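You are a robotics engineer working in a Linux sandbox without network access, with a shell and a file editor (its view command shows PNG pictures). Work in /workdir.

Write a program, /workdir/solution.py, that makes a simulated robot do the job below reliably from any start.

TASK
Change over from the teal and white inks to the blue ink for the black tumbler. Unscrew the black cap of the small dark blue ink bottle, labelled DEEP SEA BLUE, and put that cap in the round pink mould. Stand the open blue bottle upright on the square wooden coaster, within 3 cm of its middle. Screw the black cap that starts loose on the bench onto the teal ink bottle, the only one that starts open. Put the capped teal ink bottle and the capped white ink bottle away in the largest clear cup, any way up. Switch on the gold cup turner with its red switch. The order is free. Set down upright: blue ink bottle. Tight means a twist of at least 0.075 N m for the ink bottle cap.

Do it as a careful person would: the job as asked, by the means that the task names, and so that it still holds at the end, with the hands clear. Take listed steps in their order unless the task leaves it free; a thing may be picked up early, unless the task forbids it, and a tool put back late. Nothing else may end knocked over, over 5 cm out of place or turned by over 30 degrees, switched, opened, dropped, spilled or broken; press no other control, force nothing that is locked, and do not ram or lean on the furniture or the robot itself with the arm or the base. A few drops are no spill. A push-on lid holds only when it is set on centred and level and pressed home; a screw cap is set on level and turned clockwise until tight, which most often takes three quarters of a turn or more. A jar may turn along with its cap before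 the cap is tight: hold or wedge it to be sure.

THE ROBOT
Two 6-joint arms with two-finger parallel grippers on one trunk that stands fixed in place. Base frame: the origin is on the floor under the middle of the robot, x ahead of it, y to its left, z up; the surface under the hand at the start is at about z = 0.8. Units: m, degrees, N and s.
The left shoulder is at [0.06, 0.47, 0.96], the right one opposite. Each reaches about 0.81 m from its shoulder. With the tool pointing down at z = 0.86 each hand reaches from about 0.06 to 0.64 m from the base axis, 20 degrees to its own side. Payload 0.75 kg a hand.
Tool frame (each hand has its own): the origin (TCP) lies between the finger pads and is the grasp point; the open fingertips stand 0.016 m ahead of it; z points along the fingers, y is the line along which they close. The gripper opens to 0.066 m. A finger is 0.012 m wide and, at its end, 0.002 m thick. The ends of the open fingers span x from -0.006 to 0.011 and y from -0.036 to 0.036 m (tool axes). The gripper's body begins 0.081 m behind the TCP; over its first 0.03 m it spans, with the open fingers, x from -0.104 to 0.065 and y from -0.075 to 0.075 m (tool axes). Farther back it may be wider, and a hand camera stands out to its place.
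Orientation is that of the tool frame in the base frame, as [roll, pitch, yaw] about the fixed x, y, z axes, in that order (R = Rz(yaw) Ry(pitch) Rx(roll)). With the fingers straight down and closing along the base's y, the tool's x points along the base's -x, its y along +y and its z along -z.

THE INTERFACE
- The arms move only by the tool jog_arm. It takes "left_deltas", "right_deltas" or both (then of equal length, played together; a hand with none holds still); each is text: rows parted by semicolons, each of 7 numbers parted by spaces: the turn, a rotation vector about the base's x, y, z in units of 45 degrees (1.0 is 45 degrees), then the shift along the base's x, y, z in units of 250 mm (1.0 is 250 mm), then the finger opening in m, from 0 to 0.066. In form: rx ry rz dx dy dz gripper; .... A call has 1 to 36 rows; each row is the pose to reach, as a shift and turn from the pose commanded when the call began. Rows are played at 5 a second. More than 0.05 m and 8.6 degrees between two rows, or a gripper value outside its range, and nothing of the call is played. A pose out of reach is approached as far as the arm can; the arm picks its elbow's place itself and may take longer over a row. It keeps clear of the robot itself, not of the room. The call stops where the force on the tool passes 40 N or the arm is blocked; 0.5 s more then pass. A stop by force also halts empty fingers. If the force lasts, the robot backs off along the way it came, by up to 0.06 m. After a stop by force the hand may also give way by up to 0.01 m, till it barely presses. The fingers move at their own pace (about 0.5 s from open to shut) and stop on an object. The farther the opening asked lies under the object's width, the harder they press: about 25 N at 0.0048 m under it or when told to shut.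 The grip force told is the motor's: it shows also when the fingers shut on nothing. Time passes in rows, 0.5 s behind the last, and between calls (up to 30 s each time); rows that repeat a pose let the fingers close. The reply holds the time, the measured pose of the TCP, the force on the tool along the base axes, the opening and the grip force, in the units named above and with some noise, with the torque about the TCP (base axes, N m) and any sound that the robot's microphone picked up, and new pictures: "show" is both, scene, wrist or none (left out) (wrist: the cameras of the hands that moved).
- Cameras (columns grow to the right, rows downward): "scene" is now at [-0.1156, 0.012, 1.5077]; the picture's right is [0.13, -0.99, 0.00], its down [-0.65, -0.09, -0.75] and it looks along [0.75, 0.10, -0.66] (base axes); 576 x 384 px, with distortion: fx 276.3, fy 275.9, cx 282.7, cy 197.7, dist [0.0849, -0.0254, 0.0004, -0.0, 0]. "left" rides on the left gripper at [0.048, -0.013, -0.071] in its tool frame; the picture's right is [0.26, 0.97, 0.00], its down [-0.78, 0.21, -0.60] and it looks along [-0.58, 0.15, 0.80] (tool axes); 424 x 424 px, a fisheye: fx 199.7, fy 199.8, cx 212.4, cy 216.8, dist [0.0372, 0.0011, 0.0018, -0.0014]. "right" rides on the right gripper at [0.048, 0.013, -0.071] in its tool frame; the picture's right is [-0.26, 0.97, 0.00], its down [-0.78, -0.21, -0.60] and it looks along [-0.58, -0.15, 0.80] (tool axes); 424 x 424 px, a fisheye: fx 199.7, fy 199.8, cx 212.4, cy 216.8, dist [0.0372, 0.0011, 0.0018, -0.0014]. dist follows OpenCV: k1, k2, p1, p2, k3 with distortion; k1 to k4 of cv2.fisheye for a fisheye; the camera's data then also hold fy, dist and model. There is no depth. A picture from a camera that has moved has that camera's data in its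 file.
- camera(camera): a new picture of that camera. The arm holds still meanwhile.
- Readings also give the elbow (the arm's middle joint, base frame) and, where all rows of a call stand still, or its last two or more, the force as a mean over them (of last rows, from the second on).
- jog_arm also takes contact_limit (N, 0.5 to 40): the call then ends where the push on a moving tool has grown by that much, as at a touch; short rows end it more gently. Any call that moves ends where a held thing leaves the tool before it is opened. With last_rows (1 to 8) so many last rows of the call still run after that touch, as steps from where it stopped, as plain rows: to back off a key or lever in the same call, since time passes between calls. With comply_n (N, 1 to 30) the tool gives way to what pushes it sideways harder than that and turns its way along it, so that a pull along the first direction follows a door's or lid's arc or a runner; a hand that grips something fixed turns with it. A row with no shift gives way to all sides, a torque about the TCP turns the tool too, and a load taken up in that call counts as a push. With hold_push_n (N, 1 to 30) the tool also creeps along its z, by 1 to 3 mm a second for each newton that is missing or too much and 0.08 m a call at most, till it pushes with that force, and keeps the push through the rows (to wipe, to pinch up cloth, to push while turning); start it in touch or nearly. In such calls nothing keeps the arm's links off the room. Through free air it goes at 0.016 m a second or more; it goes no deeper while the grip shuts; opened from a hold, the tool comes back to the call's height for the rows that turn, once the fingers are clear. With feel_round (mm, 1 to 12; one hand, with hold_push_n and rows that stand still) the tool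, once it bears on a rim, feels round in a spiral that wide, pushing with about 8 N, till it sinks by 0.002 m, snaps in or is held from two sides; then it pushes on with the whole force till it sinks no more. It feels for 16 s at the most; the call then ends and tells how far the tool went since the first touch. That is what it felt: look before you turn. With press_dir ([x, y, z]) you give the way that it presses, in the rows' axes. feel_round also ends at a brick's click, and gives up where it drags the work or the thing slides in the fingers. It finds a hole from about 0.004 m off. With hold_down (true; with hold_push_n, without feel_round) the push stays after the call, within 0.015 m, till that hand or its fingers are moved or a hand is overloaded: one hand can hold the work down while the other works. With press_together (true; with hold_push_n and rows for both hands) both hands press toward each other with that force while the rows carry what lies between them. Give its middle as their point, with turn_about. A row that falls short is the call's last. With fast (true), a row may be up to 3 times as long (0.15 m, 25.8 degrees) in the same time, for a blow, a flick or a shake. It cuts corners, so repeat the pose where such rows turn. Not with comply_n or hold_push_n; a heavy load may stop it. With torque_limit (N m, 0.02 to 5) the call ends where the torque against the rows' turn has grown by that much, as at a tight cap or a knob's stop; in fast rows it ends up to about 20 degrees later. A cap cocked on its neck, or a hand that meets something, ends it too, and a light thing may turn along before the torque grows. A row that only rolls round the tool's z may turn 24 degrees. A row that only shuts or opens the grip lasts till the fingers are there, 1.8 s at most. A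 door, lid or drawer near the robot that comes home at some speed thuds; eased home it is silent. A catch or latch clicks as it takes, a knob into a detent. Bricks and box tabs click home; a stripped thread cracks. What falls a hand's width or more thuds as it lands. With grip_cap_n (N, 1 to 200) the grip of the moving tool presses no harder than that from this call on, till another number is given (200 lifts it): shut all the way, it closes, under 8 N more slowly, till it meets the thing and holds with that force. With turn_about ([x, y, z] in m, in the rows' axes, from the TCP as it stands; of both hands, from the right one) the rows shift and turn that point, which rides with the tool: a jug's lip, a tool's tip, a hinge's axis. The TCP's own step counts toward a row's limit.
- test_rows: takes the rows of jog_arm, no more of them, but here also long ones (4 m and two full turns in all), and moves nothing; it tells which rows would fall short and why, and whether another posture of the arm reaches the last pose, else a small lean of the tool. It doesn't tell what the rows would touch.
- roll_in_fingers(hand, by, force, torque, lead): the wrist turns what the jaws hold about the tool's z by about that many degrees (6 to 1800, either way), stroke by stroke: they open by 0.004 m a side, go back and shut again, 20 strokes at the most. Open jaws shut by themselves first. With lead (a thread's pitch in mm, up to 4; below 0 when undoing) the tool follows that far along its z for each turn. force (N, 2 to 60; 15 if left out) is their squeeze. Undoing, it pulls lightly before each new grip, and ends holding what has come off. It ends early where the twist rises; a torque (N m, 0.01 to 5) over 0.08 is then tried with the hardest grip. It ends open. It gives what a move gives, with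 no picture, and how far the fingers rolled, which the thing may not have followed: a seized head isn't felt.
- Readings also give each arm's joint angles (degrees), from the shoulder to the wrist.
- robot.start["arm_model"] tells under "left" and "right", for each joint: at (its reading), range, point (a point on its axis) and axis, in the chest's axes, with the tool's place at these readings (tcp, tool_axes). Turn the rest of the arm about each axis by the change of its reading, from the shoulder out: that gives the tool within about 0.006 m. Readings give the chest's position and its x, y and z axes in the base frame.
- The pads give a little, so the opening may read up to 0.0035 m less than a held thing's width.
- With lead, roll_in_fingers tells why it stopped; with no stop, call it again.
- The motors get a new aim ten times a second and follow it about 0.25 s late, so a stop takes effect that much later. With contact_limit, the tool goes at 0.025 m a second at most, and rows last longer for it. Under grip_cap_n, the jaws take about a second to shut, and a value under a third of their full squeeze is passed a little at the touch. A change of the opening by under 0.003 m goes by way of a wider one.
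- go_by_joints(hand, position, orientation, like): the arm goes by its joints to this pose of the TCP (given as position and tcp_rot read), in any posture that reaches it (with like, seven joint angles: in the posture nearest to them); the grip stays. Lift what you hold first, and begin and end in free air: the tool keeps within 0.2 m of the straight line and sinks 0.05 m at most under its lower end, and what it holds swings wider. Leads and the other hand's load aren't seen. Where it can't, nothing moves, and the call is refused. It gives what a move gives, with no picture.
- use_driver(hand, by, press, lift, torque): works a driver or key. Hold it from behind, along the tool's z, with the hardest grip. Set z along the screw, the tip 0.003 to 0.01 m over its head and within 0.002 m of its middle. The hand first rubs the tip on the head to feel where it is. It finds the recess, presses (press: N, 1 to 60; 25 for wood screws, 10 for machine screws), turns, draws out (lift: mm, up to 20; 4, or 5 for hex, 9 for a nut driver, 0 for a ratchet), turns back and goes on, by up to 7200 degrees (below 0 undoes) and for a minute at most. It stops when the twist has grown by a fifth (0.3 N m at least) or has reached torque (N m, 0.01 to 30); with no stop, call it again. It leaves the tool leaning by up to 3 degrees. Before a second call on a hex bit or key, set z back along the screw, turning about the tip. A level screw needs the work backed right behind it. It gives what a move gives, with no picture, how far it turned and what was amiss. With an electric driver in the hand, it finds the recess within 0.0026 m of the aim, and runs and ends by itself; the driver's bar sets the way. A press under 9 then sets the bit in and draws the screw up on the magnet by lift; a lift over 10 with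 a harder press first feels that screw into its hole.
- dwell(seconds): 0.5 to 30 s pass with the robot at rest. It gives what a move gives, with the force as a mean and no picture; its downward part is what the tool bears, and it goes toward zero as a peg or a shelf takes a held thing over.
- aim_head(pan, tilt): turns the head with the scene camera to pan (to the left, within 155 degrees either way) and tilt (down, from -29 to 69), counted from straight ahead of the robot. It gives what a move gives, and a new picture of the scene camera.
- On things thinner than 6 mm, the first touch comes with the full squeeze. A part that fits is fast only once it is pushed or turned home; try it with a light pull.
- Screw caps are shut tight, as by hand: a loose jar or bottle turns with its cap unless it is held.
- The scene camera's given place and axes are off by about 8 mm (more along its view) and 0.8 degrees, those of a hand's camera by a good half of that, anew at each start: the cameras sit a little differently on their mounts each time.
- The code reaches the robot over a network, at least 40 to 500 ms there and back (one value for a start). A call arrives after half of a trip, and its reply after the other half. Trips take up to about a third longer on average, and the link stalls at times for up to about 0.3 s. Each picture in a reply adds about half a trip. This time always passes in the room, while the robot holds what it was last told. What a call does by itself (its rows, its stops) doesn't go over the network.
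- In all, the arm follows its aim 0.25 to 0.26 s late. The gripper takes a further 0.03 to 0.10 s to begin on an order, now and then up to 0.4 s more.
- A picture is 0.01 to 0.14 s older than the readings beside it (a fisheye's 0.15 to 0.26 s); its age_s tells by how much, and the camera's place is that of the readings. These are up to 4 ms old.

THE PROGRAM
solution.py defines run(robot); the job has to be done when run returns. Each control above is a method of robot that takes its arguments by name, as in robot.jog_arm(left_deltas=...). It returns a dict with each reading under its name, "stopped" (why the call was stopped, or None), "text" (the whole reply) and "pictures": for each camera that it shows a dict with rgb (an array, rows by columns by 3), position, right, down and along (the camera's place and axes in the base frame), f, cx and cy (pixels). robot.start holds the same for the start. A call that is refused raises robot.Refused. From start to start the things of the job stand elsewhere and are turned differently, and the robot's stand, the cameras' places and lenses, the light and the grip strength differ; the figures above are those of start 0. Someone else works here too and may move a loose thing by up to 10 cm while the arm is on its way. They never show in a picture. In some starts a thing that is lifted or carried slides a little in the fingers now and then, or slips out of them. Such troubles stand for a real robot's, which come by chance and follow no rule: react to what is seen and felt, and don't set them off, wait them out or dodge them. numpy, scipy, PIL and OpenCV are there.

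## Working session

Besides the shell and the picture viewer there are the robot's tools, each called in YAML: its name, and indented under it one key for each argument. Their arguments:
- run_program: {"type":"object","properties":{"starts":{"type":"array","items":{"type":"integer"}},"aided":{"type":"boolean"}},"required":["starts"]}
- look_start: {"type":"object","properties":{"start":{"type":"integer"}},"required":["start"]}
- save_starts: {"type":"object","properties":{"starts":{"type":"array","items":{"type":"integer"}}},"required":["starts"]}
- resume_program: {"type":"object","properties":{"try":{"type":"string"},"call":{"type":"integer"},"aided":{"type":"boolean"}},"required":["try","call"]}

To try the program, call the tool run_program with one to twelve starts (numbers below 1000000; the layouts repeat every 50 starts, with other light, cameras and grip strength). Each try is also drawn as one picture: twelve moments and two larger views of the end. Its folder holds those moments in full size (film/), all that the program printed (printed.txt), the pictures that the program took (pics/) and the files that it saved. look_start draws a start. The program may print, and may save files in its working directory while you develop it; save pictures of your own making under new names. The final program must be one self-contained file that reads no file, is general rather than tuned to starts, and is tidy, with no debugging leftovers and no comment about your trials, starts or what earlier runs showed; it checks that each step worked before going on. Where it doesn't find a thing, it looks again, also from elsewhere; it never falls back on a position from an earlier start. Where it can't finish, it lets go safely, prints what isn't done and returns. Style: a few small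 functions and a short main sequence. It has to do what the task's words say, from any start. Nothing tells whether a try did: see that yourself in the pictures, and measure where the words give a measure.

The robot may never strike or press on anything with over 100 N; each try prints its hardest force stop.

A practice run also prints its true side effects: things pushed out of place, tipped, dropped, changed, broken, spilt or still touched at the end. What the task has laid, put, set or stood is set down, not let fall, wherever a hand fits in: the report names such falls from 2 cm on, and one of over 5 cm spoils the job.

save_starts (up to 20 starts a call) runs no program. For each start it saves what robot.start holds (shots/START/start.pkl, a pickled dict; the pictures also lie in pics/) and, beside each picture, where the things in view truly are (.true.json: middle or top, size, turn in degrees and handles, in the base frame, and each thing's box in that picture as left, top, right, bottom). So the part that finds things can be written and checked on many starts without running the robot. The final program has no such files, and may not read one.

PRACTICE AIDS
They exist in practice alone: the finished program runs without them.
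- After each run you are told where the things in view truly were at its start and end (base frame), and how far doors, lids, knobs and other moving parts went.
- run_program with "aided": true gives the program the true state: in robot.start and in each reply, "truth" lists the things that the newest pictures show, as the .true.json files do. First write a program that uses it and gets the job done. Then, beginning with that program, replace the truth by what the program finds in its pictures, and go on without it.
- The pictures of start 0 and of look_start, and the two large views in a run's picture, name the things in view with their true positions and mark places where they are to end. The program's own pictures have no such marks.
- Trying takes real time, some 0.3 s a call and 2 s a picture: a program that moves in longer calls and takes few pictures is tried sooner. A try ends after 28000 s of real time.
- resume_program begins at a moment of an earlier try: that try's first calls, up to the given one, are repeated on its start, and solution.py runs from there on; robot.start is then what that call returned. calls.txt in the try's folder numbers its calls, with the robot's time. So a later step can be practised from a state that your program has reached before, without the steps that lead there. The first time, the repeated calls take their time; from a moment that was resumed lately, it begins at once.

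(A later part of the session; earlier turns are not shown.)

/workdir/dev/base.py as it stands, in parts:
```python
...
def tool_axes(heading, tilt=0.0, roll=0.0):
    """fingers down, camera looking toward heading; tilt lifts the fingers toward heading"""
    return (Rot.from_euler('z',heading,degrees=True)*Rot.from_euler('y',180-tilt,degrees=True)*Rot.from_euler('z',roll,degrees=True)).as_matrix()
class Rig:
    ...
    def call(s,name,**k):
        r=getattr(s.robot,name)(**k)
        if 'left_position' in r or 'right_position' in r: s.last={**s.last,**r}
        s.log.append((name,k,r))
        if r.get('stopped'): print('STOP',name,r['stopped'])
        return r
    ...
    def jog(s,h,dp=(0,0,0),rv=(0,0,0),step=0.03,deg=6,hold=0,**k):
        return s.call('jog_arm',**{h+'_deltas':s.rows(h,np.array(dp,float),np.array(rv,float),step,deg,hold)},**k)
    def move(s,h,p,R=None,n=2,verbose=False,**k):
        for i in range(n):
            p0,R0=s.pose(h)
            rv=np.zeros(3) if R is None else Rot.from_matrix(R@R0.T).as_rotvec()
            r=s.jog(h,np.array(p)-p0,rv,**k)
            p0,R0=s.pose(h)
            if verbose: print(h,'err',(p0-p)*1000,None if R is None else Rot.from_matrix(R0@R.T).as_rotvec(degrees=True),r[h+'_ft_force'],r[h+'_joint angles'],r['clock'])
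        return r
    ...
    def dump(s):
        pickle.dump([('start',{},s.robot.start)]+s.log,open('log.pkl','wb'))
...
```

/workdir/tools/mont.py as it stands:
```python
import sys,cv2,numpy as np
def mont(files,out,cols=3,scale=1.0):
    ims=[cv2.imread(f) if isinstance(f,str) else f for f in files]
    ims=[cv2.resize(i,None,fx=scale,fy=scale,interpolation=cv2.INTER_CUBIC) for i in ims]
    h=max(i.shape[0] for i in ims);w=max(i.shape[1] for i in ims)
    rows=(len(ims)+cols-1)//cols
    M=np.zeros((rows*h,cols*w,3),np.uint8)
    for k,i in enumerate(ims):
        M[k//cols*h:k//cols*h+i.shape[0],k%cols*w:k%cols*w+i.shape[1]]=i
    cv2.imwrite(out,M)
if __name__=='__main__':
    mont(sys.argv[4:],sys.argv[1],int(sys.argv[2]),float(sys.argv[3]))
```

View /workdir/view/a.png

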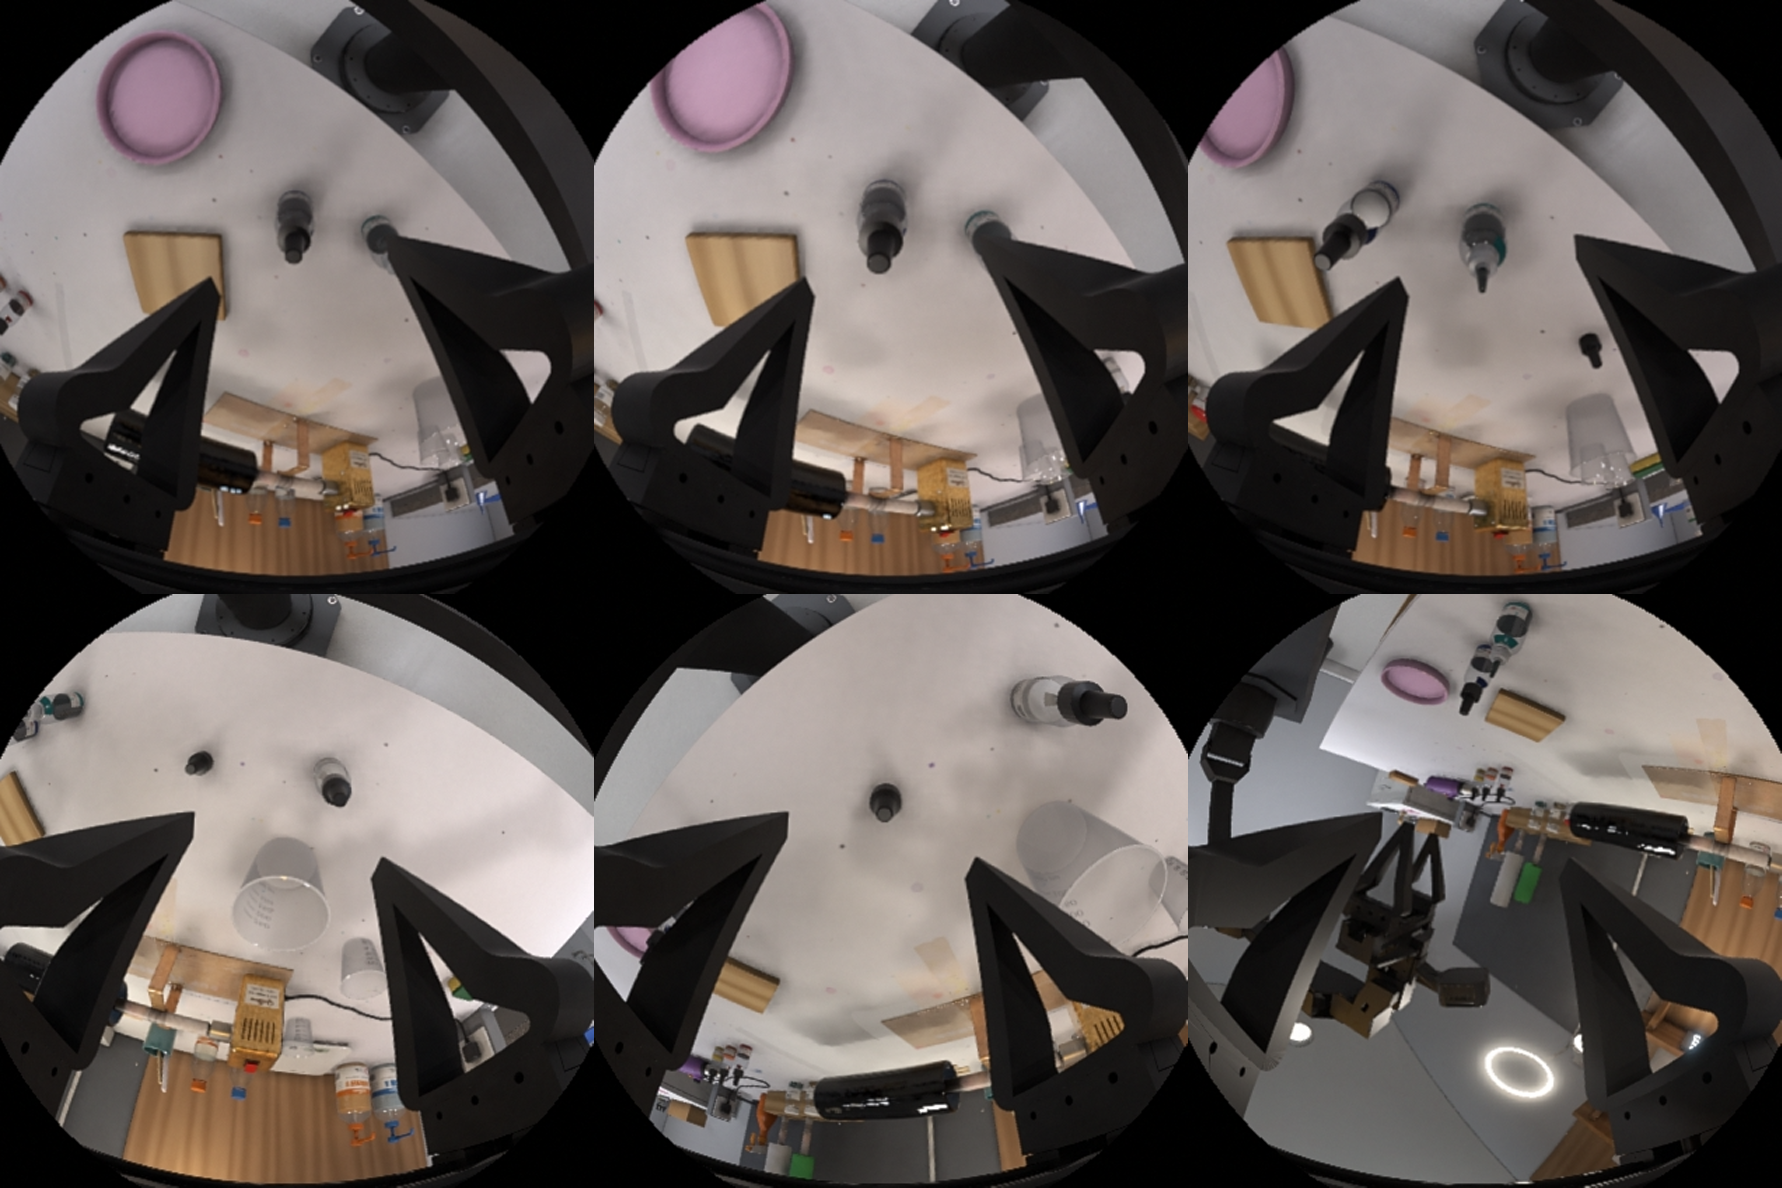

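View /workdir/runs/004_start0/film.png

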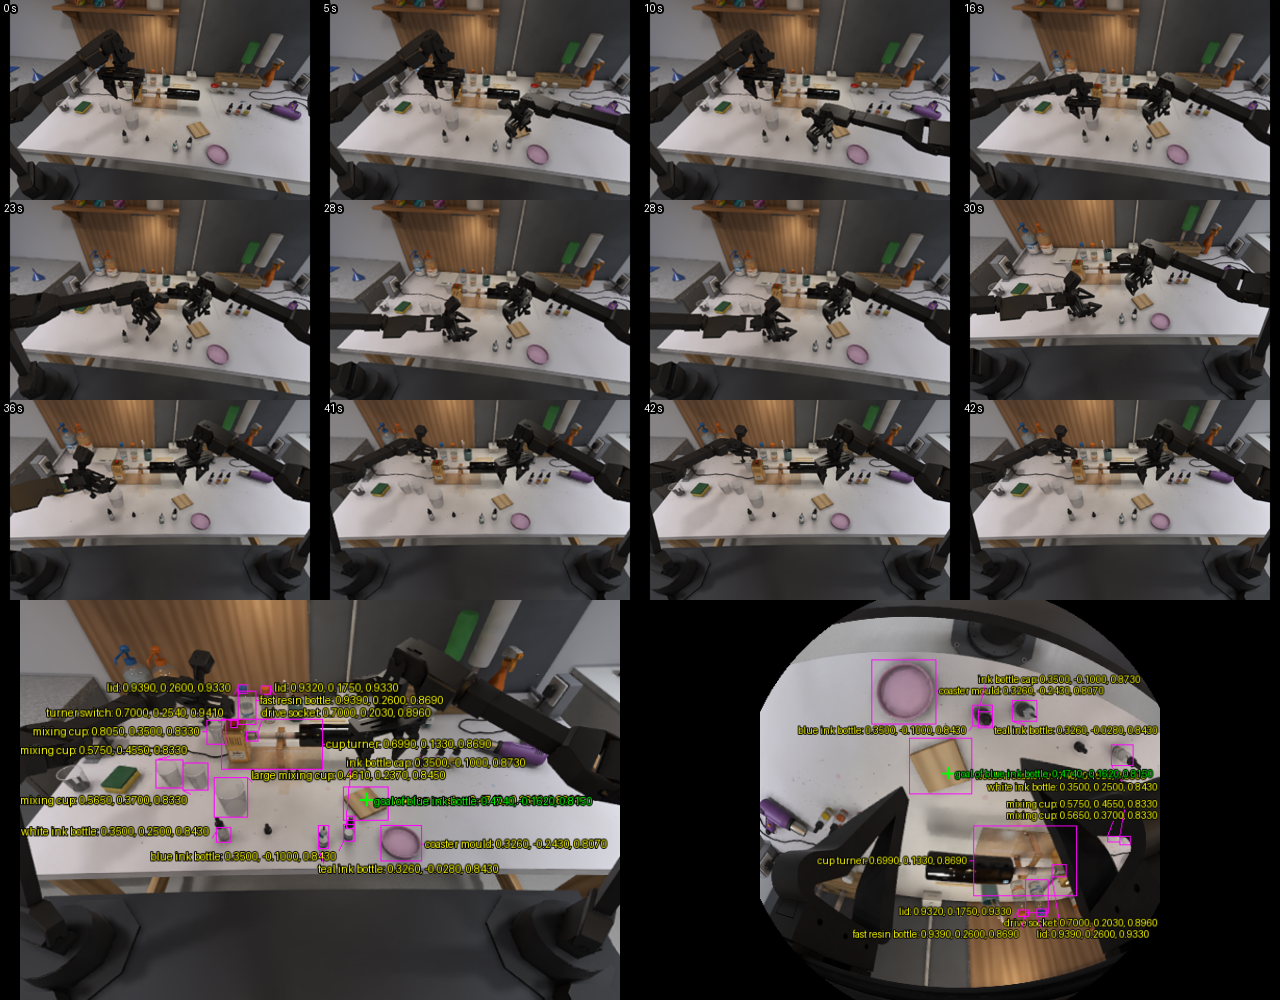

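```bash
cd /workdir; python3 - <<'E'
import cv2,sys
sys.path.insert(0,'tools')
from mont import mont
d='runs/004_start0/pics/'
a=cv2.imread(d+'034_left.png'); b=cv2.imread(d+'041_left.png'); c=cv2.imread(d+'031_scene.png'); e=cv2.imread(d+'028_left.png')
import numpy as np
gam=lambda i:(255*(i/255.)**0.55).astype(np.uint8)
mont([cv2.resize(gam(a)[130:340,60:270][::-1,::-1],(848,848),interpolation=cv2.INTER_CUBIC),cv2.resize(b,(848,848),interpolation=cv2.INTER_CUBIC),cv2.resize(gam(c)[0:300,100:400],(848,848),interpolation=cv2.INTER_CUBIC),cv2.resize(gam(cv2.imread(d+'030_right.png')),(848,848),interpolation=cv2.INTER_CUBIC)],'view/a.png',2,0.85)
E
cat runs/004_start0/calls.txt | cut -c1-150 | head -8
```

```text
1 3.5 s jog_arm
2 4.4 s jog_arm
3 5.3 s jog_arm
4 5.5 s camera
5 6.8 s jog_arm
6 7.7 s jog_arm
7 8.6 s jog_arm
8 8.9 s camera
```

View /workdir/view/a.png

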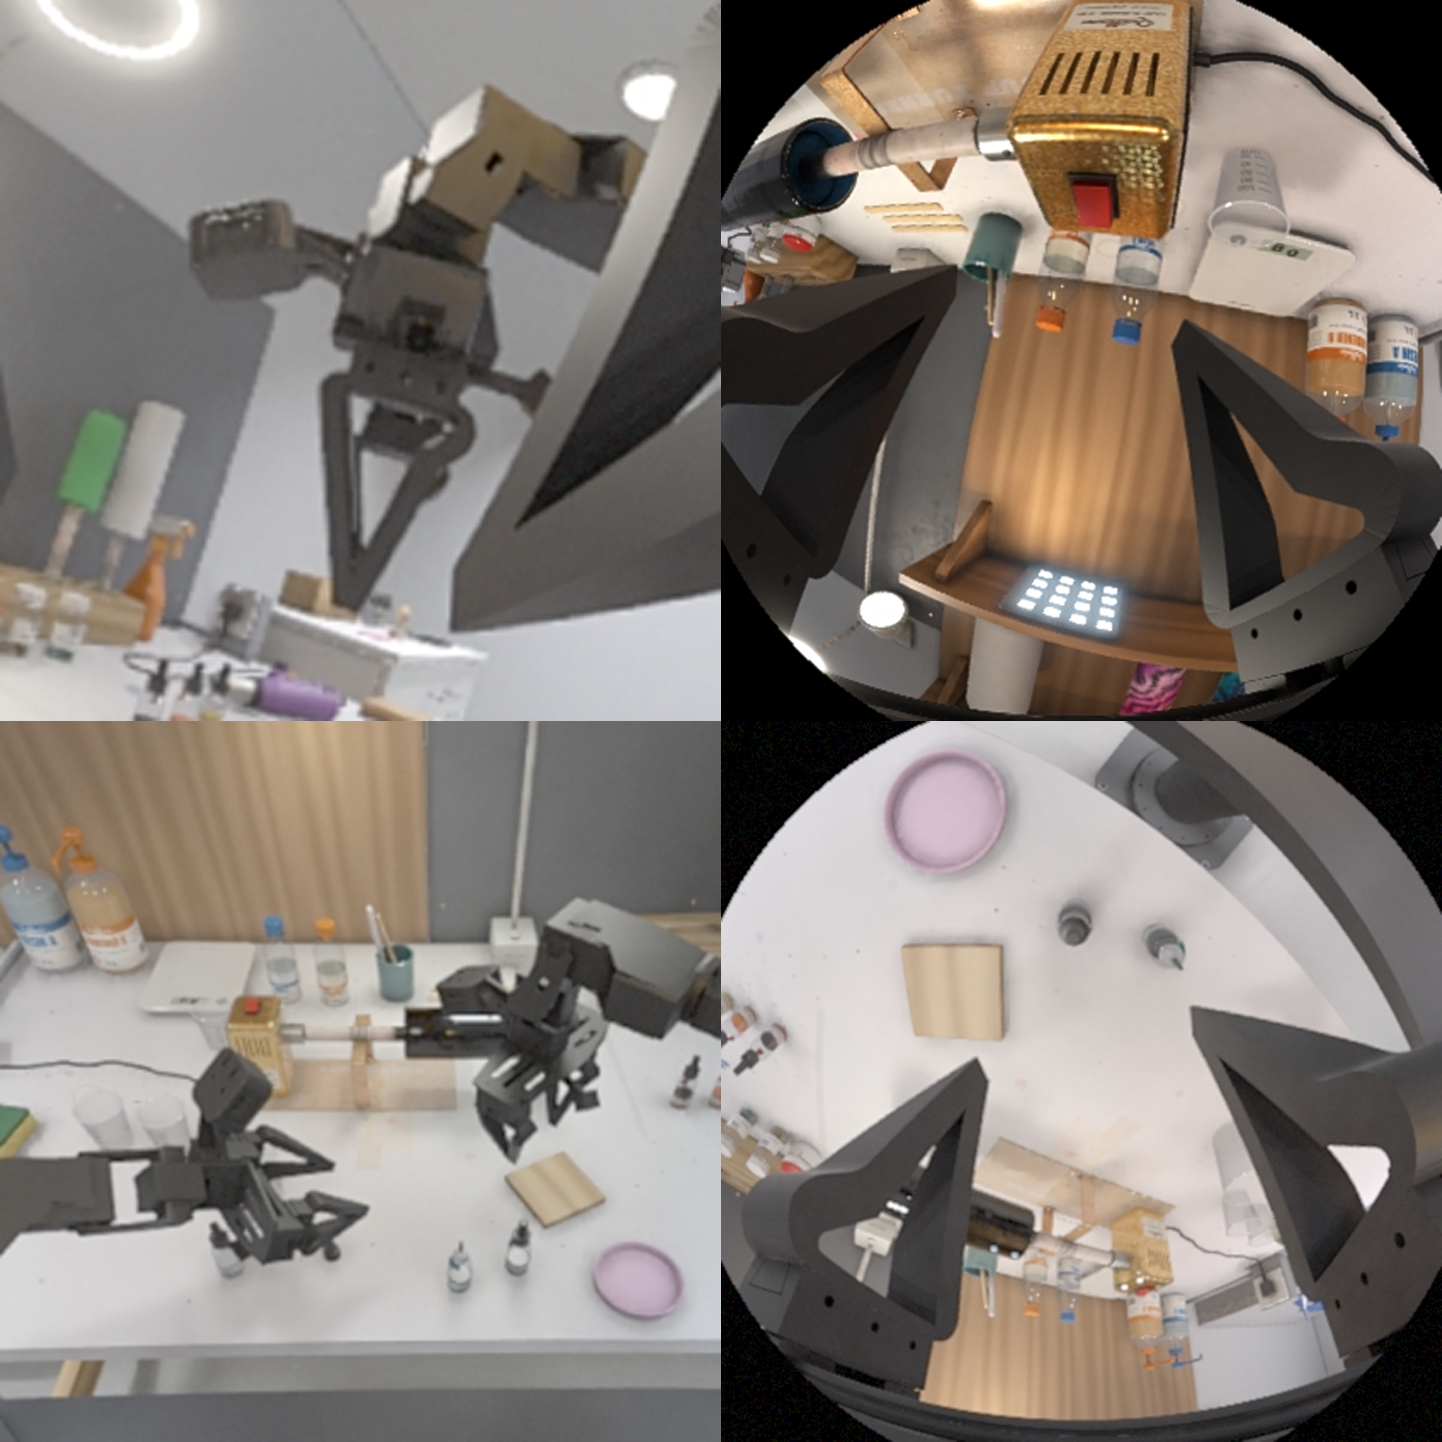

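```bash
cd /workdir; cat > dev/e2.py <<'E'
def run(robot):
    g=Rig(robot); rng=np.random.default_rng(1)
    try:
        P={'right':np.array([0.3,-0.15,1.0]),'left':np.array([0.35,0.2,0.98])}
        g.move('right',P['right'],tool_axes(53),n=1)
        g.move('left',P['left'],tool_axes(-43),n=1)
        for h in P:
            off=np.zeros(3); ro=Rot.identity()
            for i in range(45):
                sc=[0.03,0.01,0.003][i%3]
                new=np.clip(off+rng.normal(size=3)*sc,-0.05,0.05)
                nr=Rot.from_rotvec(np.clip(ro.as_rotvec()+rng.normal(size=3)*sc*2,-0.1,0.1))
                g.jog(h,new-off,(nr*ro.inv()).as_rotvec(),hold=0 if i<30 else 2)
                off,ro=new,nr
                if i%9==0: g.call('dwell',seconds=1.5)
    finally: g.dump()
E
cat dev/base.py dev/e2.py > solution.py
```

```text
(no output)
```

run_program:
  starts: [0,5]
  aided: true

```text
start 0: the program ran to its end; ended at 128 s after 102 calls; force stops 0; side effects: none; picture: runs/005_start0/film.png
truly, at the start (base frame, m): blue ink bottle middle [0.35, -0.1, 0.843], turned -90.0 degrees; coaster mould middle [0.326, -0.243, 0.807], turned -90.0 degrees; wooden coaster middle [0.474, -0.162, 0.806], turned -152.0 degrees; teal ink bottle middle [0.326, -0.028, 0.843], turned -60.0 degrees; large mixing cup middle [0.461, 0.237, 0.845], turned 61.0 degrees; white ink bottle middle [0.35, 0.25, 0.843], turned -90.0 degrees; turner switch middle [0.7, 0.254, 0.941], turned to -12.0 degrees (shut -12.0, open 12.0); ink bottle cap middle [0.35, 0.25, 0.873], turned -90.0 degrees; ink bottle cap middle [0.37, 0.13, 0.817], turned -90.0 degrees; ink bottle cap middle [0.35, -0.1, 0.873], turned -90.0 degrees
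truly, at the end (base frame, m): blue ink bottle middle [0.35, -0.1, 0.843], turned -90.0 degrees; coaster mould middle [0.326, -0.243, 0.807], turned -90.0 degrees; wooden coaster middle [0.474, -0.162, 0.806], turned -152.0 degrees; teal ink bottle middle [0.326, -0.028, 0.843], turned -60.0 degrees; large mixing cup middle [0.478, 0.174, 0.845], turned 57.0 degrees; white ink bottle middle [0.35, 0.25, 0.843], turned -90.0 degrees; turner switch middle [0.7, 0.254, 0.941], turned to -12.0 degrees (shut -12.0, open 12.0); ink bottle cap middle [0.35, -0.1, 0.873], turned -90.0 degrees; ink bottle cap middle [0.35, 0.25, 0.873], turned -90.0 degrees; ink bottle cap middle [0.37, 0.13, 0.817], turned -90.0 degrees; mixing cup middle [0.565, 0.37, 0.833], turned -94.0 degrees; ink bottle cap middle [0.647, -0.373, 0.873], turned -89.0 degrees; mixing cup middle [0.575, 0.455, 0.833], turned -108.0 degrees; red ink bottle middle [0.647, -0.373, 0.843], turned -89.0 degrees; black tumbler middle [0.7, -0.065, 0.895], turned 90.0 degrees; drive socket middle [0.7, 0.203, 0.896], turned to 0.0 degrees (shut 0.0, open 360.0)
truly, parts that move: turner switch turns from -12 (shut) to 12 (open) degrees: -12 at the start, -12 to -12 on the way, -12 at the end; drive socket turns from 0 (shut) to 360 (open) degrees: 0 at the start, 0 to 0 on the way, 0 at the end

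start 5: the program ran to its end; ended at 119 s after 102 calls; force stops 0; side effects: none; picture: runs/005_start5/film.png
truly, at the start (base frame, m): blue ink bottle middle [0.3, -0.15, 0.843], turned -90.0 degrees; coaster mould middle [0.281, -0.427, 0.807], turned -15.0 degrees; wooden coaster middle [0.338, -0.241, 0.806], turned -87.0 degrees; teal ink bottle middle [0.424, -0.134, 0.843], turned 148.0 degrees; large mixing cup middle [0.33, 0.274, 0.845], turned 4.0 degrees; white ink bottle middle [0.3, 0.2, 0.843], turned -90.0 degrees; turner switch middle [0.65, 0.204, 0.941], turned to -12.0 degrees (shut -12.0, open 12.0); ink bottle cap middle [0.3, -0.15, 0.873], turned -90.0 degrees; ink bottle cap middle [0.3, 0.2, 0.873], turned -90.0 degrees; ink bottle cap middle [0.32, 0.08, 0.817], turned -90.0 degrees
truly, at the end (base frame, m): blue ink bottle middle [0.3, -0.15, 0.843], turned -90.0 degrees; coaster mould middle [0.281, -0.427, 0.807], turned -15.0 degrees; wooden coaster middle [0.338, -0.241, 0.806], turned -87.0 degrees; teal ink bottle middle [0.424, -0.134, 0.843], turned 148.0 degrees; large mixing cup middle [0.33, 0.274, 0.845], turned 4.0 degrees; white ink bottle middle [0.3, 0.2, 0.843], turned -90.0 degrees; turner switch middle [0.65, 0.204, 0.941], turned to -12.0 degrees (shut -12.0, open 12.0); ink bottle cap middle [0.3, -0.15, 0.873], turned -90.0 degrees; ink bottle cap middle [0.3, 0.2, 0.873], turned -90.0 degrees; ink bottle cap middle [0.32, 0.08, 0.817], turned -90.0 degrees; mixing cup middle [0.515, 0.32, 0.833], turned -94.0 degrees; mixing cup middle [0.525, 0.405, 0.833], turned -108.0 degrees; black tumbler middle [0.65, -0.115, 0.895], turned 90.0 degrees; turner arm middle [0.65, -0.005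, 0.896], turned 90.0 degrees; ink bottle cap middle [0.597, -0.423, 0.873], turned -89.0 degrees; drive socket middle [0.65, 0.153, 0.896], turned to 0.0 degrees (shut 0.0, open 360.0)
truly, parts that move: turner switch turns from -12 (shut) to 12 (open) degrees: -12 at the start, -12 to -12 on the way, -12 at the end; drive socket turns from 0 (shut) to 360 (open) degrees: 0 at the start, 0 to 0 on the way, 0 at the end
```

```bash
cd /workdir; cat > dev/kin.py <<'E'
class Chain:
    def __init__(s,start,h):
        m=start['arm_model'][h]; use=[0,1,3,4,5,6]
        s.at=np.radians(m['at'])[use]; s.pt=np.array(m['point'])[use]+start['chest position']
        s.ax=np.array(m['axis'])[use]; s.ax/=np.linalg.norm(s.ax,axis=1)[:,None]
        s.tcp=np.array(m['tcp'])+start['chest position']; s.R=Rot.from_matrix(np.array(m['tool_axes']).T).as_matrix()
    def fk(s,q):
        R=np.eye(3); t=np.zeros(3); A=[];P=[]
        for a,p,d in zip(s.ax,s.pt,q-s.at):
            A.append(R@a);P.append(R@p+t)
            Q=Rot.from_rotvec(a*d).as_matrix()
            t=t+R@(p-Q@p); R=R@Q
        p=R@s.tcp+t; A=np.array(A)
        return p,R@s.R,np.vstack([np.cross(A,p-np.array(P)).T,A.T])
    def ik(s,p,R,q):
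        q=q.copy()
        for i in range(30):
            p0,R0,J=s.fk(q); e=np.r_[p-p0,Rot.from_matrix(R@R0.T).as_rotvec()]
            if np.abs(e).max()<1e-6: break
            d=np.linalg.solve(J.T@J+1e-6*np.eye(6),J.T@e); q+=d*min(1,0.3/np.abs(d).max())
        return q
E
cat > tools/fric.py <<'E'
import sys
exec(open('dev/base.py').read());exec(open('dev/kin.py').read())
ims=[]
for run in sys.argv[1:]:
  L=pickle.load(open(run+'/log.pkl','rb')); st=L[0][2]
  for h in ['right','left']:
    C=Chain(st,h); use=[0,1,3,4,5,6]
    pc=np.array(st[h+'_position']);Rc=Rot.from_euler('xyz',st[h+'_tcp_rot'],degrees=True).as_matrix()
    rows=[];qp=C.at
    for n,k,r in L[1:]:
        if h+'_deltas' in k:
            v=np.array(k[h+'_deltas'].split(';')[-1].split(),float)
            pc=pc+v[3:6]*.25;Rc=Rot.from_rotvec(v[:3]*45,degrees=True).as_matrix()@Rc
        elif n!='dwell': continue
        q=np.radians(r[h+'_joint angles'])[use]
        pm=np.array(r[h+'_position']);Rm=Rot.from_euler('xyz',r[h+'_tcp_rot'],degrees=True).as_matrix()
        p,R,J=C.fk(q); qm=C.ik(pm,Rm,q); qc=C.ik(pc,Rc,q)
        tau=J.T@np.r_[r[h+'_ft_force'],r[h+'_moment']]
        rows.append(np.r_[np.degrees(qc-qm),np.degrees(qm-qp),tau,(p-pm)*1000,n=='dwell']); qp=qm
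    rows=np.array(rows)
    print(run,h,'fk err',np.abs(rows[:,18:21]).max(0),'dwell drift',np.abs(rows[rows[:,21]>0,6:12]).max(0))
    rows=rows[rows[:,21]==0][1:]
    im=np.full((220,6*240,3),255,np.uint8)
    for j in range(6):
        e,d,t=rows[:,j],rows[:,6+j],rows[:,12+j]
        a=np.polyfit(e,t,1)
        up,dn=e[d>0.3],e[d<-0.3]
        print(' j',j,'up %.2f±%.2f dn %.2f±%.2f'%(up.mean(),up.std(),dn.mean(),dn.std()),'tau/deg %.2f off %.2f res %.3f'%(a[0],a[1],np.std(t-np.polyval(a,e))))
        cv2.line(im,(j*240,110),(j*240+230,110),(200,200,200));cv2.line(im,(j*240+120,0),(j*240+120,220),(200,200,200))
        for x,y in zip(d,e): cv2.circle(im,(int(j*240+120+np.clip(x*15,-115,115)),int(110-y*60)),2,(0,0,200),-1)
    ims.append(im)
cv2.imwrite('view/a.png',np.vstack(ims))
E
python3 tools/fric.py runs/005_start0 runs/005_start5
```

```text
runs/005_start0 right fk err [0.7815 0.4694 0.6152] dwell drift [0.155  0.5026 0.8962 0.2086 0.6935 0.1004]
 j 0 up 0.16±0.08 dn -0.30±0.15 tau/deg -1.16 off -0.13 res 0.233
 j 1 up 0.65±0.11 dn -1.27±0.23 tau/deg -0.29 off -0.24 res 1.399
 j 2 up -0.11±0.22 dn -1.20±0.33 tau/deg -6.32 off -3.88 res 1.757
 j 3 up 0.13±0.17 dn -0.21±0.10 tau/deg 0.02 off 0.00 res 0.204
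 j 4 up 0.57±0.35 dn -0.13±0.17 tau/deg 1.67 off -0.84 res 1.773
 j 5 up 0.20±0.18 dn -0.18±0.25 tau/deg -0.05 off 0.00 res 0.037
runs/005_start0 left fk err [0.4827 0.4855 0.5795] dwell drift [0.0983 0.1878 0.2912 0.1142 0.2102 0.1343]
 j 0 up 0.66±0.10 dn 0.25±0.13 tau/deg -0.84 off 0.47 res 0.291
 j 1 up 1.12±0.15 dn -0.59±0.30 tau/deg -0.20 off 0.40 res 1.099
 j 2 up -0.33±0.12 dn -1.17±0.26 tau/deg -7.13 off -5.01 res 1.679
 j 3 up -0.61±0.17 dn -0.94±0.15 tau/deg -0.13 off -0.09 res 0.163
 j 4 up 0.11±0.29 dn -0.45±0.24 tau/deg 0.07 off -0.15 res 2.001
 j 5 up 0.93±0.16 dn 0.51±0.19 tau/deg -0.05 off 0.03 res 0.035
runs/005_start5 right fk err [0.5825 0.7695 0.6583] dwell drift [0.1053 0.5299 0.8488 0.1165 0.7221 0.2014]
 j 0 up 0.78±0.17 dn 0.34±0.22 tau/deg -0.67 off 0.33 res 0.318
 j 1 up 1.23±0.17 dn -0.83±0.31 tau/deg -0.21 off 0.10 res 1.235
 j 2 up -0.24±0.33 dn -1.12±0.36 tau/deg -4.97 off -3.58 res 2.461
 j 3 up -0.71±0.15 dn -1.24±0.15 tau/deg -0.18 off -0.16 res 0.176
 j 4 up -0.13±0.31 dn -0.65±0.34 tau/deg 1.38 off -0.11 res 1.882
 j 5 up 1.03±0.30 dn 0.58±0.35 tau/deg -0.01 off 0.01 res 0.036
runs/005_start5 left fk err [0.5787 0.6365 0.7635] dwell drift [0.1862 0.2659 0.3274 0.1721 0.2026 0.1847]
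 j 0 up 0.95±0.10 dn 0.54±0.10 tau/deg -1.16 off 0.92 res 0.294
 j 1 up 1.42±0.23 dn -0.46±0.19 tau/deg -0.30 off 0.49 res 1.022
 j 2 up -0.24±0.19 dn -1.02±0.35 tau/deg -6.15 off -3.87 res 2.363
 j 3 up -0.86±0.16 dn -1.19±0.16 tau/deg -0.19 off -0.16 res 0.194
 j 4 up -0.32±0.40 dn -0.72±0.28 tau/deg 0.54 off 0.06 res 2.096
 j 5 up 1.29±0.19 dn 0.86±0.26 tau/deg -0.03 off 0.04 res 0.037
```

View /workdir/view/a.png

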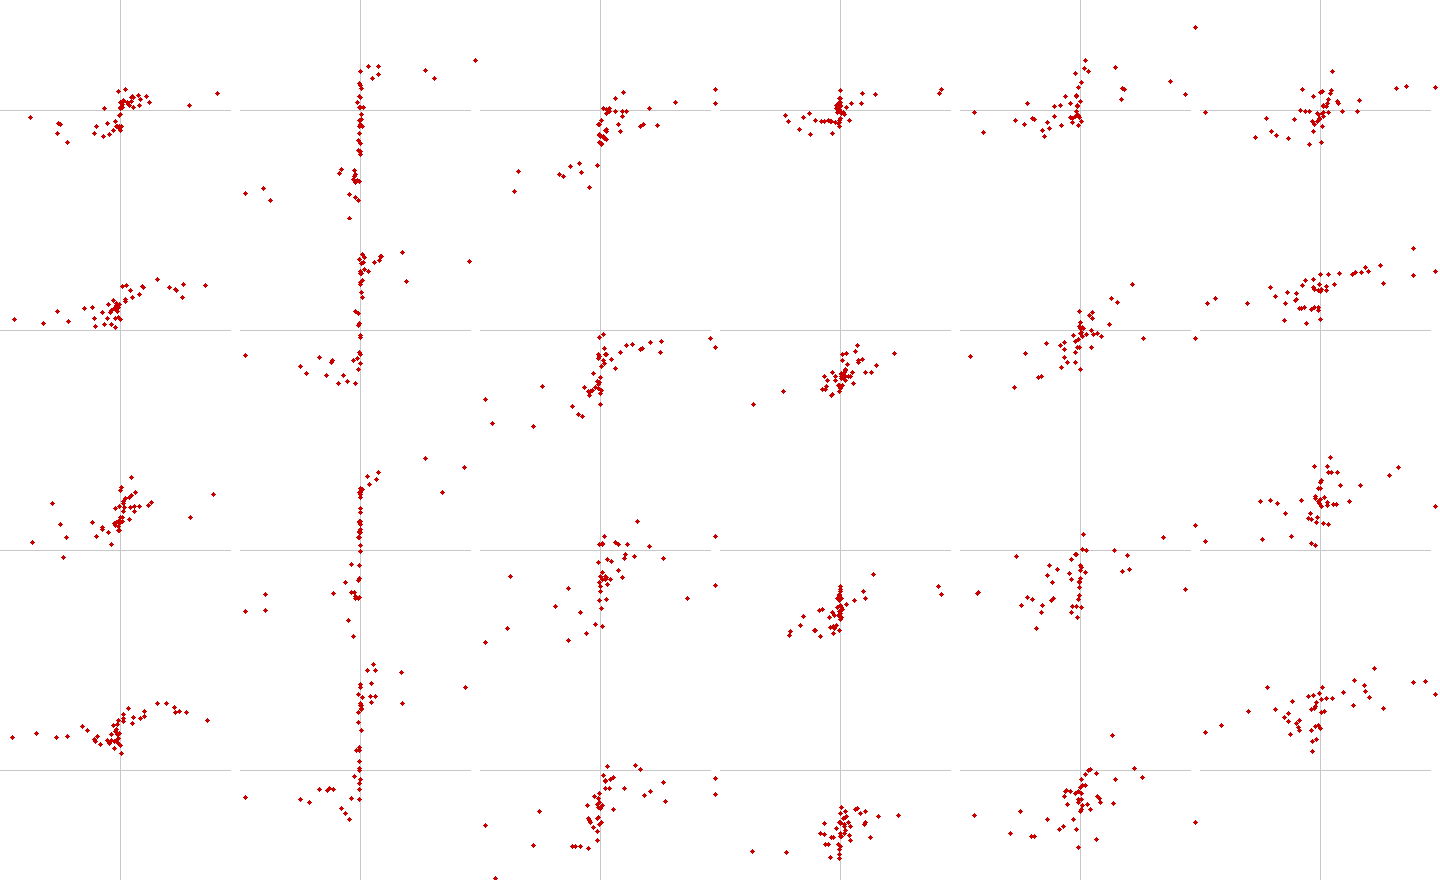

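```bash
cd /workdir; cat > tools/fric2.py <<'E'
import sys
exec(open('dev/base.py').read());exec(open('dev/kin.py').read())
np.set_printoptions(precision=2,formatter={'float':lambda x:'%6.2f'%x})
run=sys.argv[1];h=sys.argv[2]
L=pickle.load(open(run+'/log.pkl','rb')); st=L[0][2]
C=Chain(st,h); use=[0,1,3,4,5,6]
pc=np.array(st[h+'_position']);Rc=Rot.from_euler('xyz',st[h+'_tcp_rot'],degrees=True).as_matrix()
qp=C.at;qcp=C.at
for n,k,r in L[1:53]:
    if h+'_deltas' in k:
        v=np.array(k[h+'_deltas'].split(';')[-1].split(),float)
        pc=pc+v[3:6]*.25;Rc=Rot.from_rotvec(v[:3]*45,degrees=True).as_matrix()@Rc
    elif n!='dwell': continue
    q=np.radians(r[h+'_joint angles'])[use]
    pm=np.array(r[h+'_position']);Rm=Rot.from_euler('xyz',r[h+'_tcp_rot'],degrees=True).as_matrix()
    p,R,J=C.fk(q); qm=C.ik(pm,Rm,q); qc=C.ik(pc,Rc,q)
    tau=J.T@np.r_[r[h+'_ft_force'],r[h+'_moment']]
    s=[0,1,2,4]
    print(n[:3],'dc',np.degrees(qc-qcp)[s],'dq',np.degrees(qm-qp)[s],'e',np.degrees(qc-qm)[s],'tau',tau[s]); qp=qm;qcp=qc
E
python3 tools/fric2.py runs/005_start0 right
```

```text
jog dc [ 53.10  27.85  -0.20 -28.05] dq [ 52.94  27.04   1.46 -28.40] e [  0.16   0.81  -1.66   0.34] tau [ -0.10   1.45   5.29   3.37]
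jog dc [  0.96   8.59 -13.92  10.78] dq [  0.91   8.57 -13.53   9.76] e [  0.21   0.83  -2.05   1.37] tau [ -0.25   1.80   5.44   3.00]
dwe dc [  0.00   0.00  -0.00   0.00] dq [  0.07   0.50  -0.90   0.69] e [  0.14   0.33  -1.15   0.67] tau [ -0.42   1.35   4.88   2.69]
jog dc [  0.91   0.11  -0.87   0.51] dq [  0.82   0.07  -0.73   0.37] e [  0.23   0.37  -1.29   0.82] tau [ -0.16   1.78   5.76   3.15]
jog dc [  0.14  -0.44   0.92  -0.64] dq [  0.20   0.08  -0.12   0.04] e [  0.16  -0.16  -0.24   0.14] tau [ -0.39  -1.24  -1.49  -0.32]
jog dc [  1.37  -2.33   3.55   1.07] dq [  1.35  -0.69   3.28   0.57] e [  0.18  -1.80   0.03   0.64] tau [ -0.11  -0.63  -5.41  -4.11]
jog dc [  1.88  -5.63   8.25  -2.27] dq [  1.94  -5.94   8.17  -1.68] e [  0.12  -1.50   0.10   0.05] tau [ -0.08  -0.74  -4.96  -2.76]
jog dc [ -1.22  -0.25   0.51  -0.80] dq [ -0.69  -0.29   0.64  -0.63] e [ -0.41  -1.46  -0.02  -0.12] tau [ -0.19  -0.32  -5.07  -3.04]
jog dc [ -1.45 -10.54  12.11  -4.34] dq [ -1.58 -10.61  11.75  -4.29] e [ -0.28  -1.39   0.33  -0.17] tau [  0.28  -0.41  -4.61  -2.43]
jog dc [ -0.12  -0.10   0.30  -0.26] dq [ -0.11  -0.37   0.61  -0.33] e [ -0.29  -1.12   0.02  -0.10] tau [  0.41  -0.43  -5.01  -2.68]
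jog dc [ -0.02   0.81  -1.12   0.68] dq [ -0.03  -0.04  -0.17   0.12] e [ -0.28  -0.27  -0.92   0.46] tau [  0.34   1.87   4.05   1.13]
jog dc [ -1.79   0.26  -5.56   2.76] dq [ -1.67   0.07  -5.46   2.86] e [ -0.40  -0.08  -1.02   0.36] tau [  0.15   1.46   4.02   1.47]
dwe dc [ -0.00   0.00  -0.00   0.00] dq [  0.01   0.03  -0.24   0.11] e [ -0.40  -0.10  -0.78   0.25] tau [  0.13   1.26   3.87   1.53]
jog dc [  0.47   1.36   0.32  -0.51] dq [  0.04   0.54  -0.04  -0.24] e [  0.03   0.72  -0.42  -0.02] tau [ -0.09  -0.76   0.21   1.00]
jog dc [ -0.10   0.64   0.16  -0.62] dq [  0.01   0.84  -0.01  -0.51] e [ -0.08   0.52  -0.25  -0.13] tau [ -0.22  -1.08  -0.38   0.77]
jog dc [  4.78  -1.12  -0.22  -1.35] dq [  4.63  -0.09   0.11  -1.24] e [  0.07  -0.52  -0.57  -0.25] tau [ -0.31   1.42   2.01   0.97]
jog dc [  0.65  -1.60   0.49   0.14] dq [  0.65  -0.71   0.10  -0.16] e [  0.07  -1.41  -0.18   0.05] tau [  0.06   0.90  -1.97  -1.83]
jog dc [ -0.28   0.65  -0.41  -0.21] dq [  0.07  -0.08  -0.03  -0.07] e [ -0.28  -0.67  -0.55  -0.08] tau [  0.40   0.78  -0.00  -0.05]
jog dc [ -4.25   5.67  -6.54   3.15] dq [ -4.14   4.35  -5.72   2.35] e [ -0.39   0.65  -1.36   0.71] tau [ -0.07   1.50   5.21   2.49]
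jog dc [  0.43  -0.37   3.20  -3.55] dq [  0.00   0.23   1.56  -2.40] e [  0.04   0.05   0.29  -0.44] tau [ -0.01  -1.86  -2.44  -0.36]
jog dc [  0.31   0.04  -0.74   0.47] dq [  0.21   0.04   0.11  -0.21] e [  0.14   0.04  -0.57   0.25] tau [ -0.52  -0.67  -0.08   0.54]
jog dc [ -6.25   5.44  -3.21  -3.47] dq [ -5.98   4.95  -2.70  -3.06] e [ -0.13   0.53  -1.07  -0.16] tau [ -0.23   1.71   5.46   3.38]
dwe dc [ -0.00  -0.00   0.00  -0.00] dq [ -0.11   0.19  -0.18  -0.11] e [ -0.02   0.34  -0.89  -0.04] tau [  0.54   1.11   4.71   3.14]
jog dc [  0.26  -0.52   2.13  -2.77] dq [ -0.07  -0.01   1.05  -2.48] e [  0.31  -0.17   0.19  -0.34] tau [  0.04  -1.94  -3.08  -0.87]
jog dc [ -1.31   0.41   0.83  -0.92] dq [ -1.03   0.03   1.26  -1.33] e [  0.02   0.22  -0.24   0.07] tau [  0.05  -1.90  -2.67  -0.62]
jog dc [  6.78  -0.24   5.38  -3.99] dq [  6.53  -0.16   5.02  -3.68] e [  0.28   0.13   0.12  -0.24] tau [ -0.33  -1.78  -2.54  -0.51]
jog dc [  1.12   0.52  -0.31   0.58] dq [  1.33   0.02   0.26  -0.27] e [  0.07   0.64  -0.45   0.60] tau [ -0.57  -1.78  -1.56  -0.31]
jog dc [ -0.40  -0.61   1.47  -1.33] dq [  0.01  -0.01   1.04  -0.52] e [ -0.34   0.04  -0.02  -0.20] tau [  0.51  -2.04  -3.02  -0.72]
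jog dc [ -3.71  -0.17   1.50  -2.19] dq [ -3.51   0.14   1.51  -2.19] e [ -0.55  -0.27  -0.03  -0.20] tau [  0.27  -1.58  -3.09  -0.99]
jog dc [ -1.00   0.70   0.06  -0.32] dq [ -1.11   0.01   0.38  -0.64] e [ -0.43   0.42  -0.34   0.11] tau [  0.50  -1.73  -2.38  -0.50]
jog dc [  0.32  -0.21   0.28   0.14] dq [ -0.03  -0.01   0.42  -0.11] e [ -0.09   0.22  -0.49   0.37] tau [ -0.19  -1.64  -2.90  -0.93]
jog dc [ -0.65  -0.89  -3.06   6.14] dq [ -0.41   0.02  -2.43   6.03] e [ -0.34  -0.70  -1.12   0.48] tau [  0.62   2.50   3.58   0.83]
dwe dc [ -0.00   0.00  -0.00   0.00] dq [ -0.03  -0.01  -0.23   0.23] e [ -0.31  -0.69  -0.89   0.25] tau [  0.58   2.25   2.80   0.43]
jog dc [  0.54  -0.89   1.35  -0.59] dq [  0.19  -0.07   0.46  -0.09] e [  0.04  -1.51   0.00  -0.25] tau [ -0.36  -0.22  -4.94  -2.94]
jog dc [  0.85   0.18   0.12   0.14] dq [  0.74  -0.16   0.44  -0.19] e [  0.14  -1.18  -0.32   0.08] tau [ -0.48  -0.22  -5.06  -3.02]
jog dc [ -4.48   0.98   2.71  -7.15] dq [ -4.12   0.05   2.67  -7.03] e [ -0.22  -0.25  -0.28  -0.04] tau [  0.15  -1.56  -3.87  -1.49]
jog dc [  1.15  -0.95   1.27  -0.72] dq [  0.90  -0.02   1.35  -0.99] e [  0.04  -1.18  -0.36   0.23] tau [ -0.31  -0.21  -4.61  -2.67]
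jog dc [ -1.10  -0.33   0.41   0.74] dq [ -0.85  -0.32   0.42   0.28] e [ -0.22  -1.20  -0.36   0.69] tau [  0.29   0.01  -4.74  -3.60]
jog dc [ -4.01  -6.56  -2.55   6.64] dq [ -4.00  -6.46  -1.97   7.06] e [ -0.23  -1.30  -0.95   0.26] tau [  0.50   2.93   2.45  -0.28]
jog dc [  1.18  -0.93   3.58  -3.54] dq [  0.74  -1.23   2.87  -3.14] e [  0.21  -1.00  -0.24  -0.15] tau [ -0.84  -0.43  -4.90  -2.71]
jog dc [ -0.07   0.28  -0.21   0.03] dq [  0.01   0.02  -0.04   0.07] e [  0.13  -0.74  -0.42  -0.19] tau [ -0.27   0.89  -1.07  -1.14]
jog dc [  1.85  -1.66   3.97  -3.19] dq [  1.76  -1.34   3.82  -3.49] e [  0.22  -1.05  -0.27   0.11] tau [ -0.49  -0.69  -5.00  -2.62]
dwe dc [ -0.00   0.00  -0.00  -0.00] dq [  0.01  -0.06   0.09  -0.03] e [  0.21  -0.99  -0.36   0.15] tau [ -0.22  -0.42  -4.44  -2.45]
jog dc [  1.25  -0.37   1.74  -1.96] dq [  1.23  -0.35   1.49  -1.71] e [  0.24  -1.01  -0.10  -0.11] tau [ -0.50  -0.25  -4.82  -2.68]
jog dc [  0.46  -0.60   0.50  -0.13] dq [  0.35  -0.45   0.46  -0.15] e [  0.34  -1.17  -0.06  -0.09] tau [ -0.68  -0.17  -4.82  -2.72]
jog dc [  0.30   3.00   1.79  -6.74] dq [  0.55   1.25   1.74  -6.45] e [  0.10   0.59  -0.02  -0.38] tau [ -0.47  -2.02  -2.62  -0.38]
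jog dc [ -0.57   1.35  -2.28   3.67] dq [ -0.28   1.20  -1.26   2.95] e [ -0.19   0.73  -1.04   0.34] tau [  0.41   1.52   5.48   2.50]
jog dc [  0.78  -0.32   0.62  -0.48] dq [  0.47  -0.02   0.02  -0.01] e [  0.12   0.43  -0.44  -0.12] tau [ -0.35  -0.69  -0.23   0.46]
jog dc [  0.15  -1.80  -1.84   3.08] dq [  0.18  -0.29  -1.39   2.79] e [  0.09  -1.07  -0.89   0.18] tau [ -0.36   3.07   2.91   0.01]
jog dc [ -0.59   0.53   1.15  -2.54] dq [ -0.23   0.02   0.24  -2.06] e [ -0.27  -0.56   0.02  -0.31] tau [  0.17  -0.56  -3.48  -1.64]
jog dc [ -0.15   0.13  -0.20   0.26] dq [ -0.14  -0.05   0.30  -0.26] e [ -0.27  -0.39  -0.48   0.22] tau [  0.31  -0.28  -2.32  -1.11]
```

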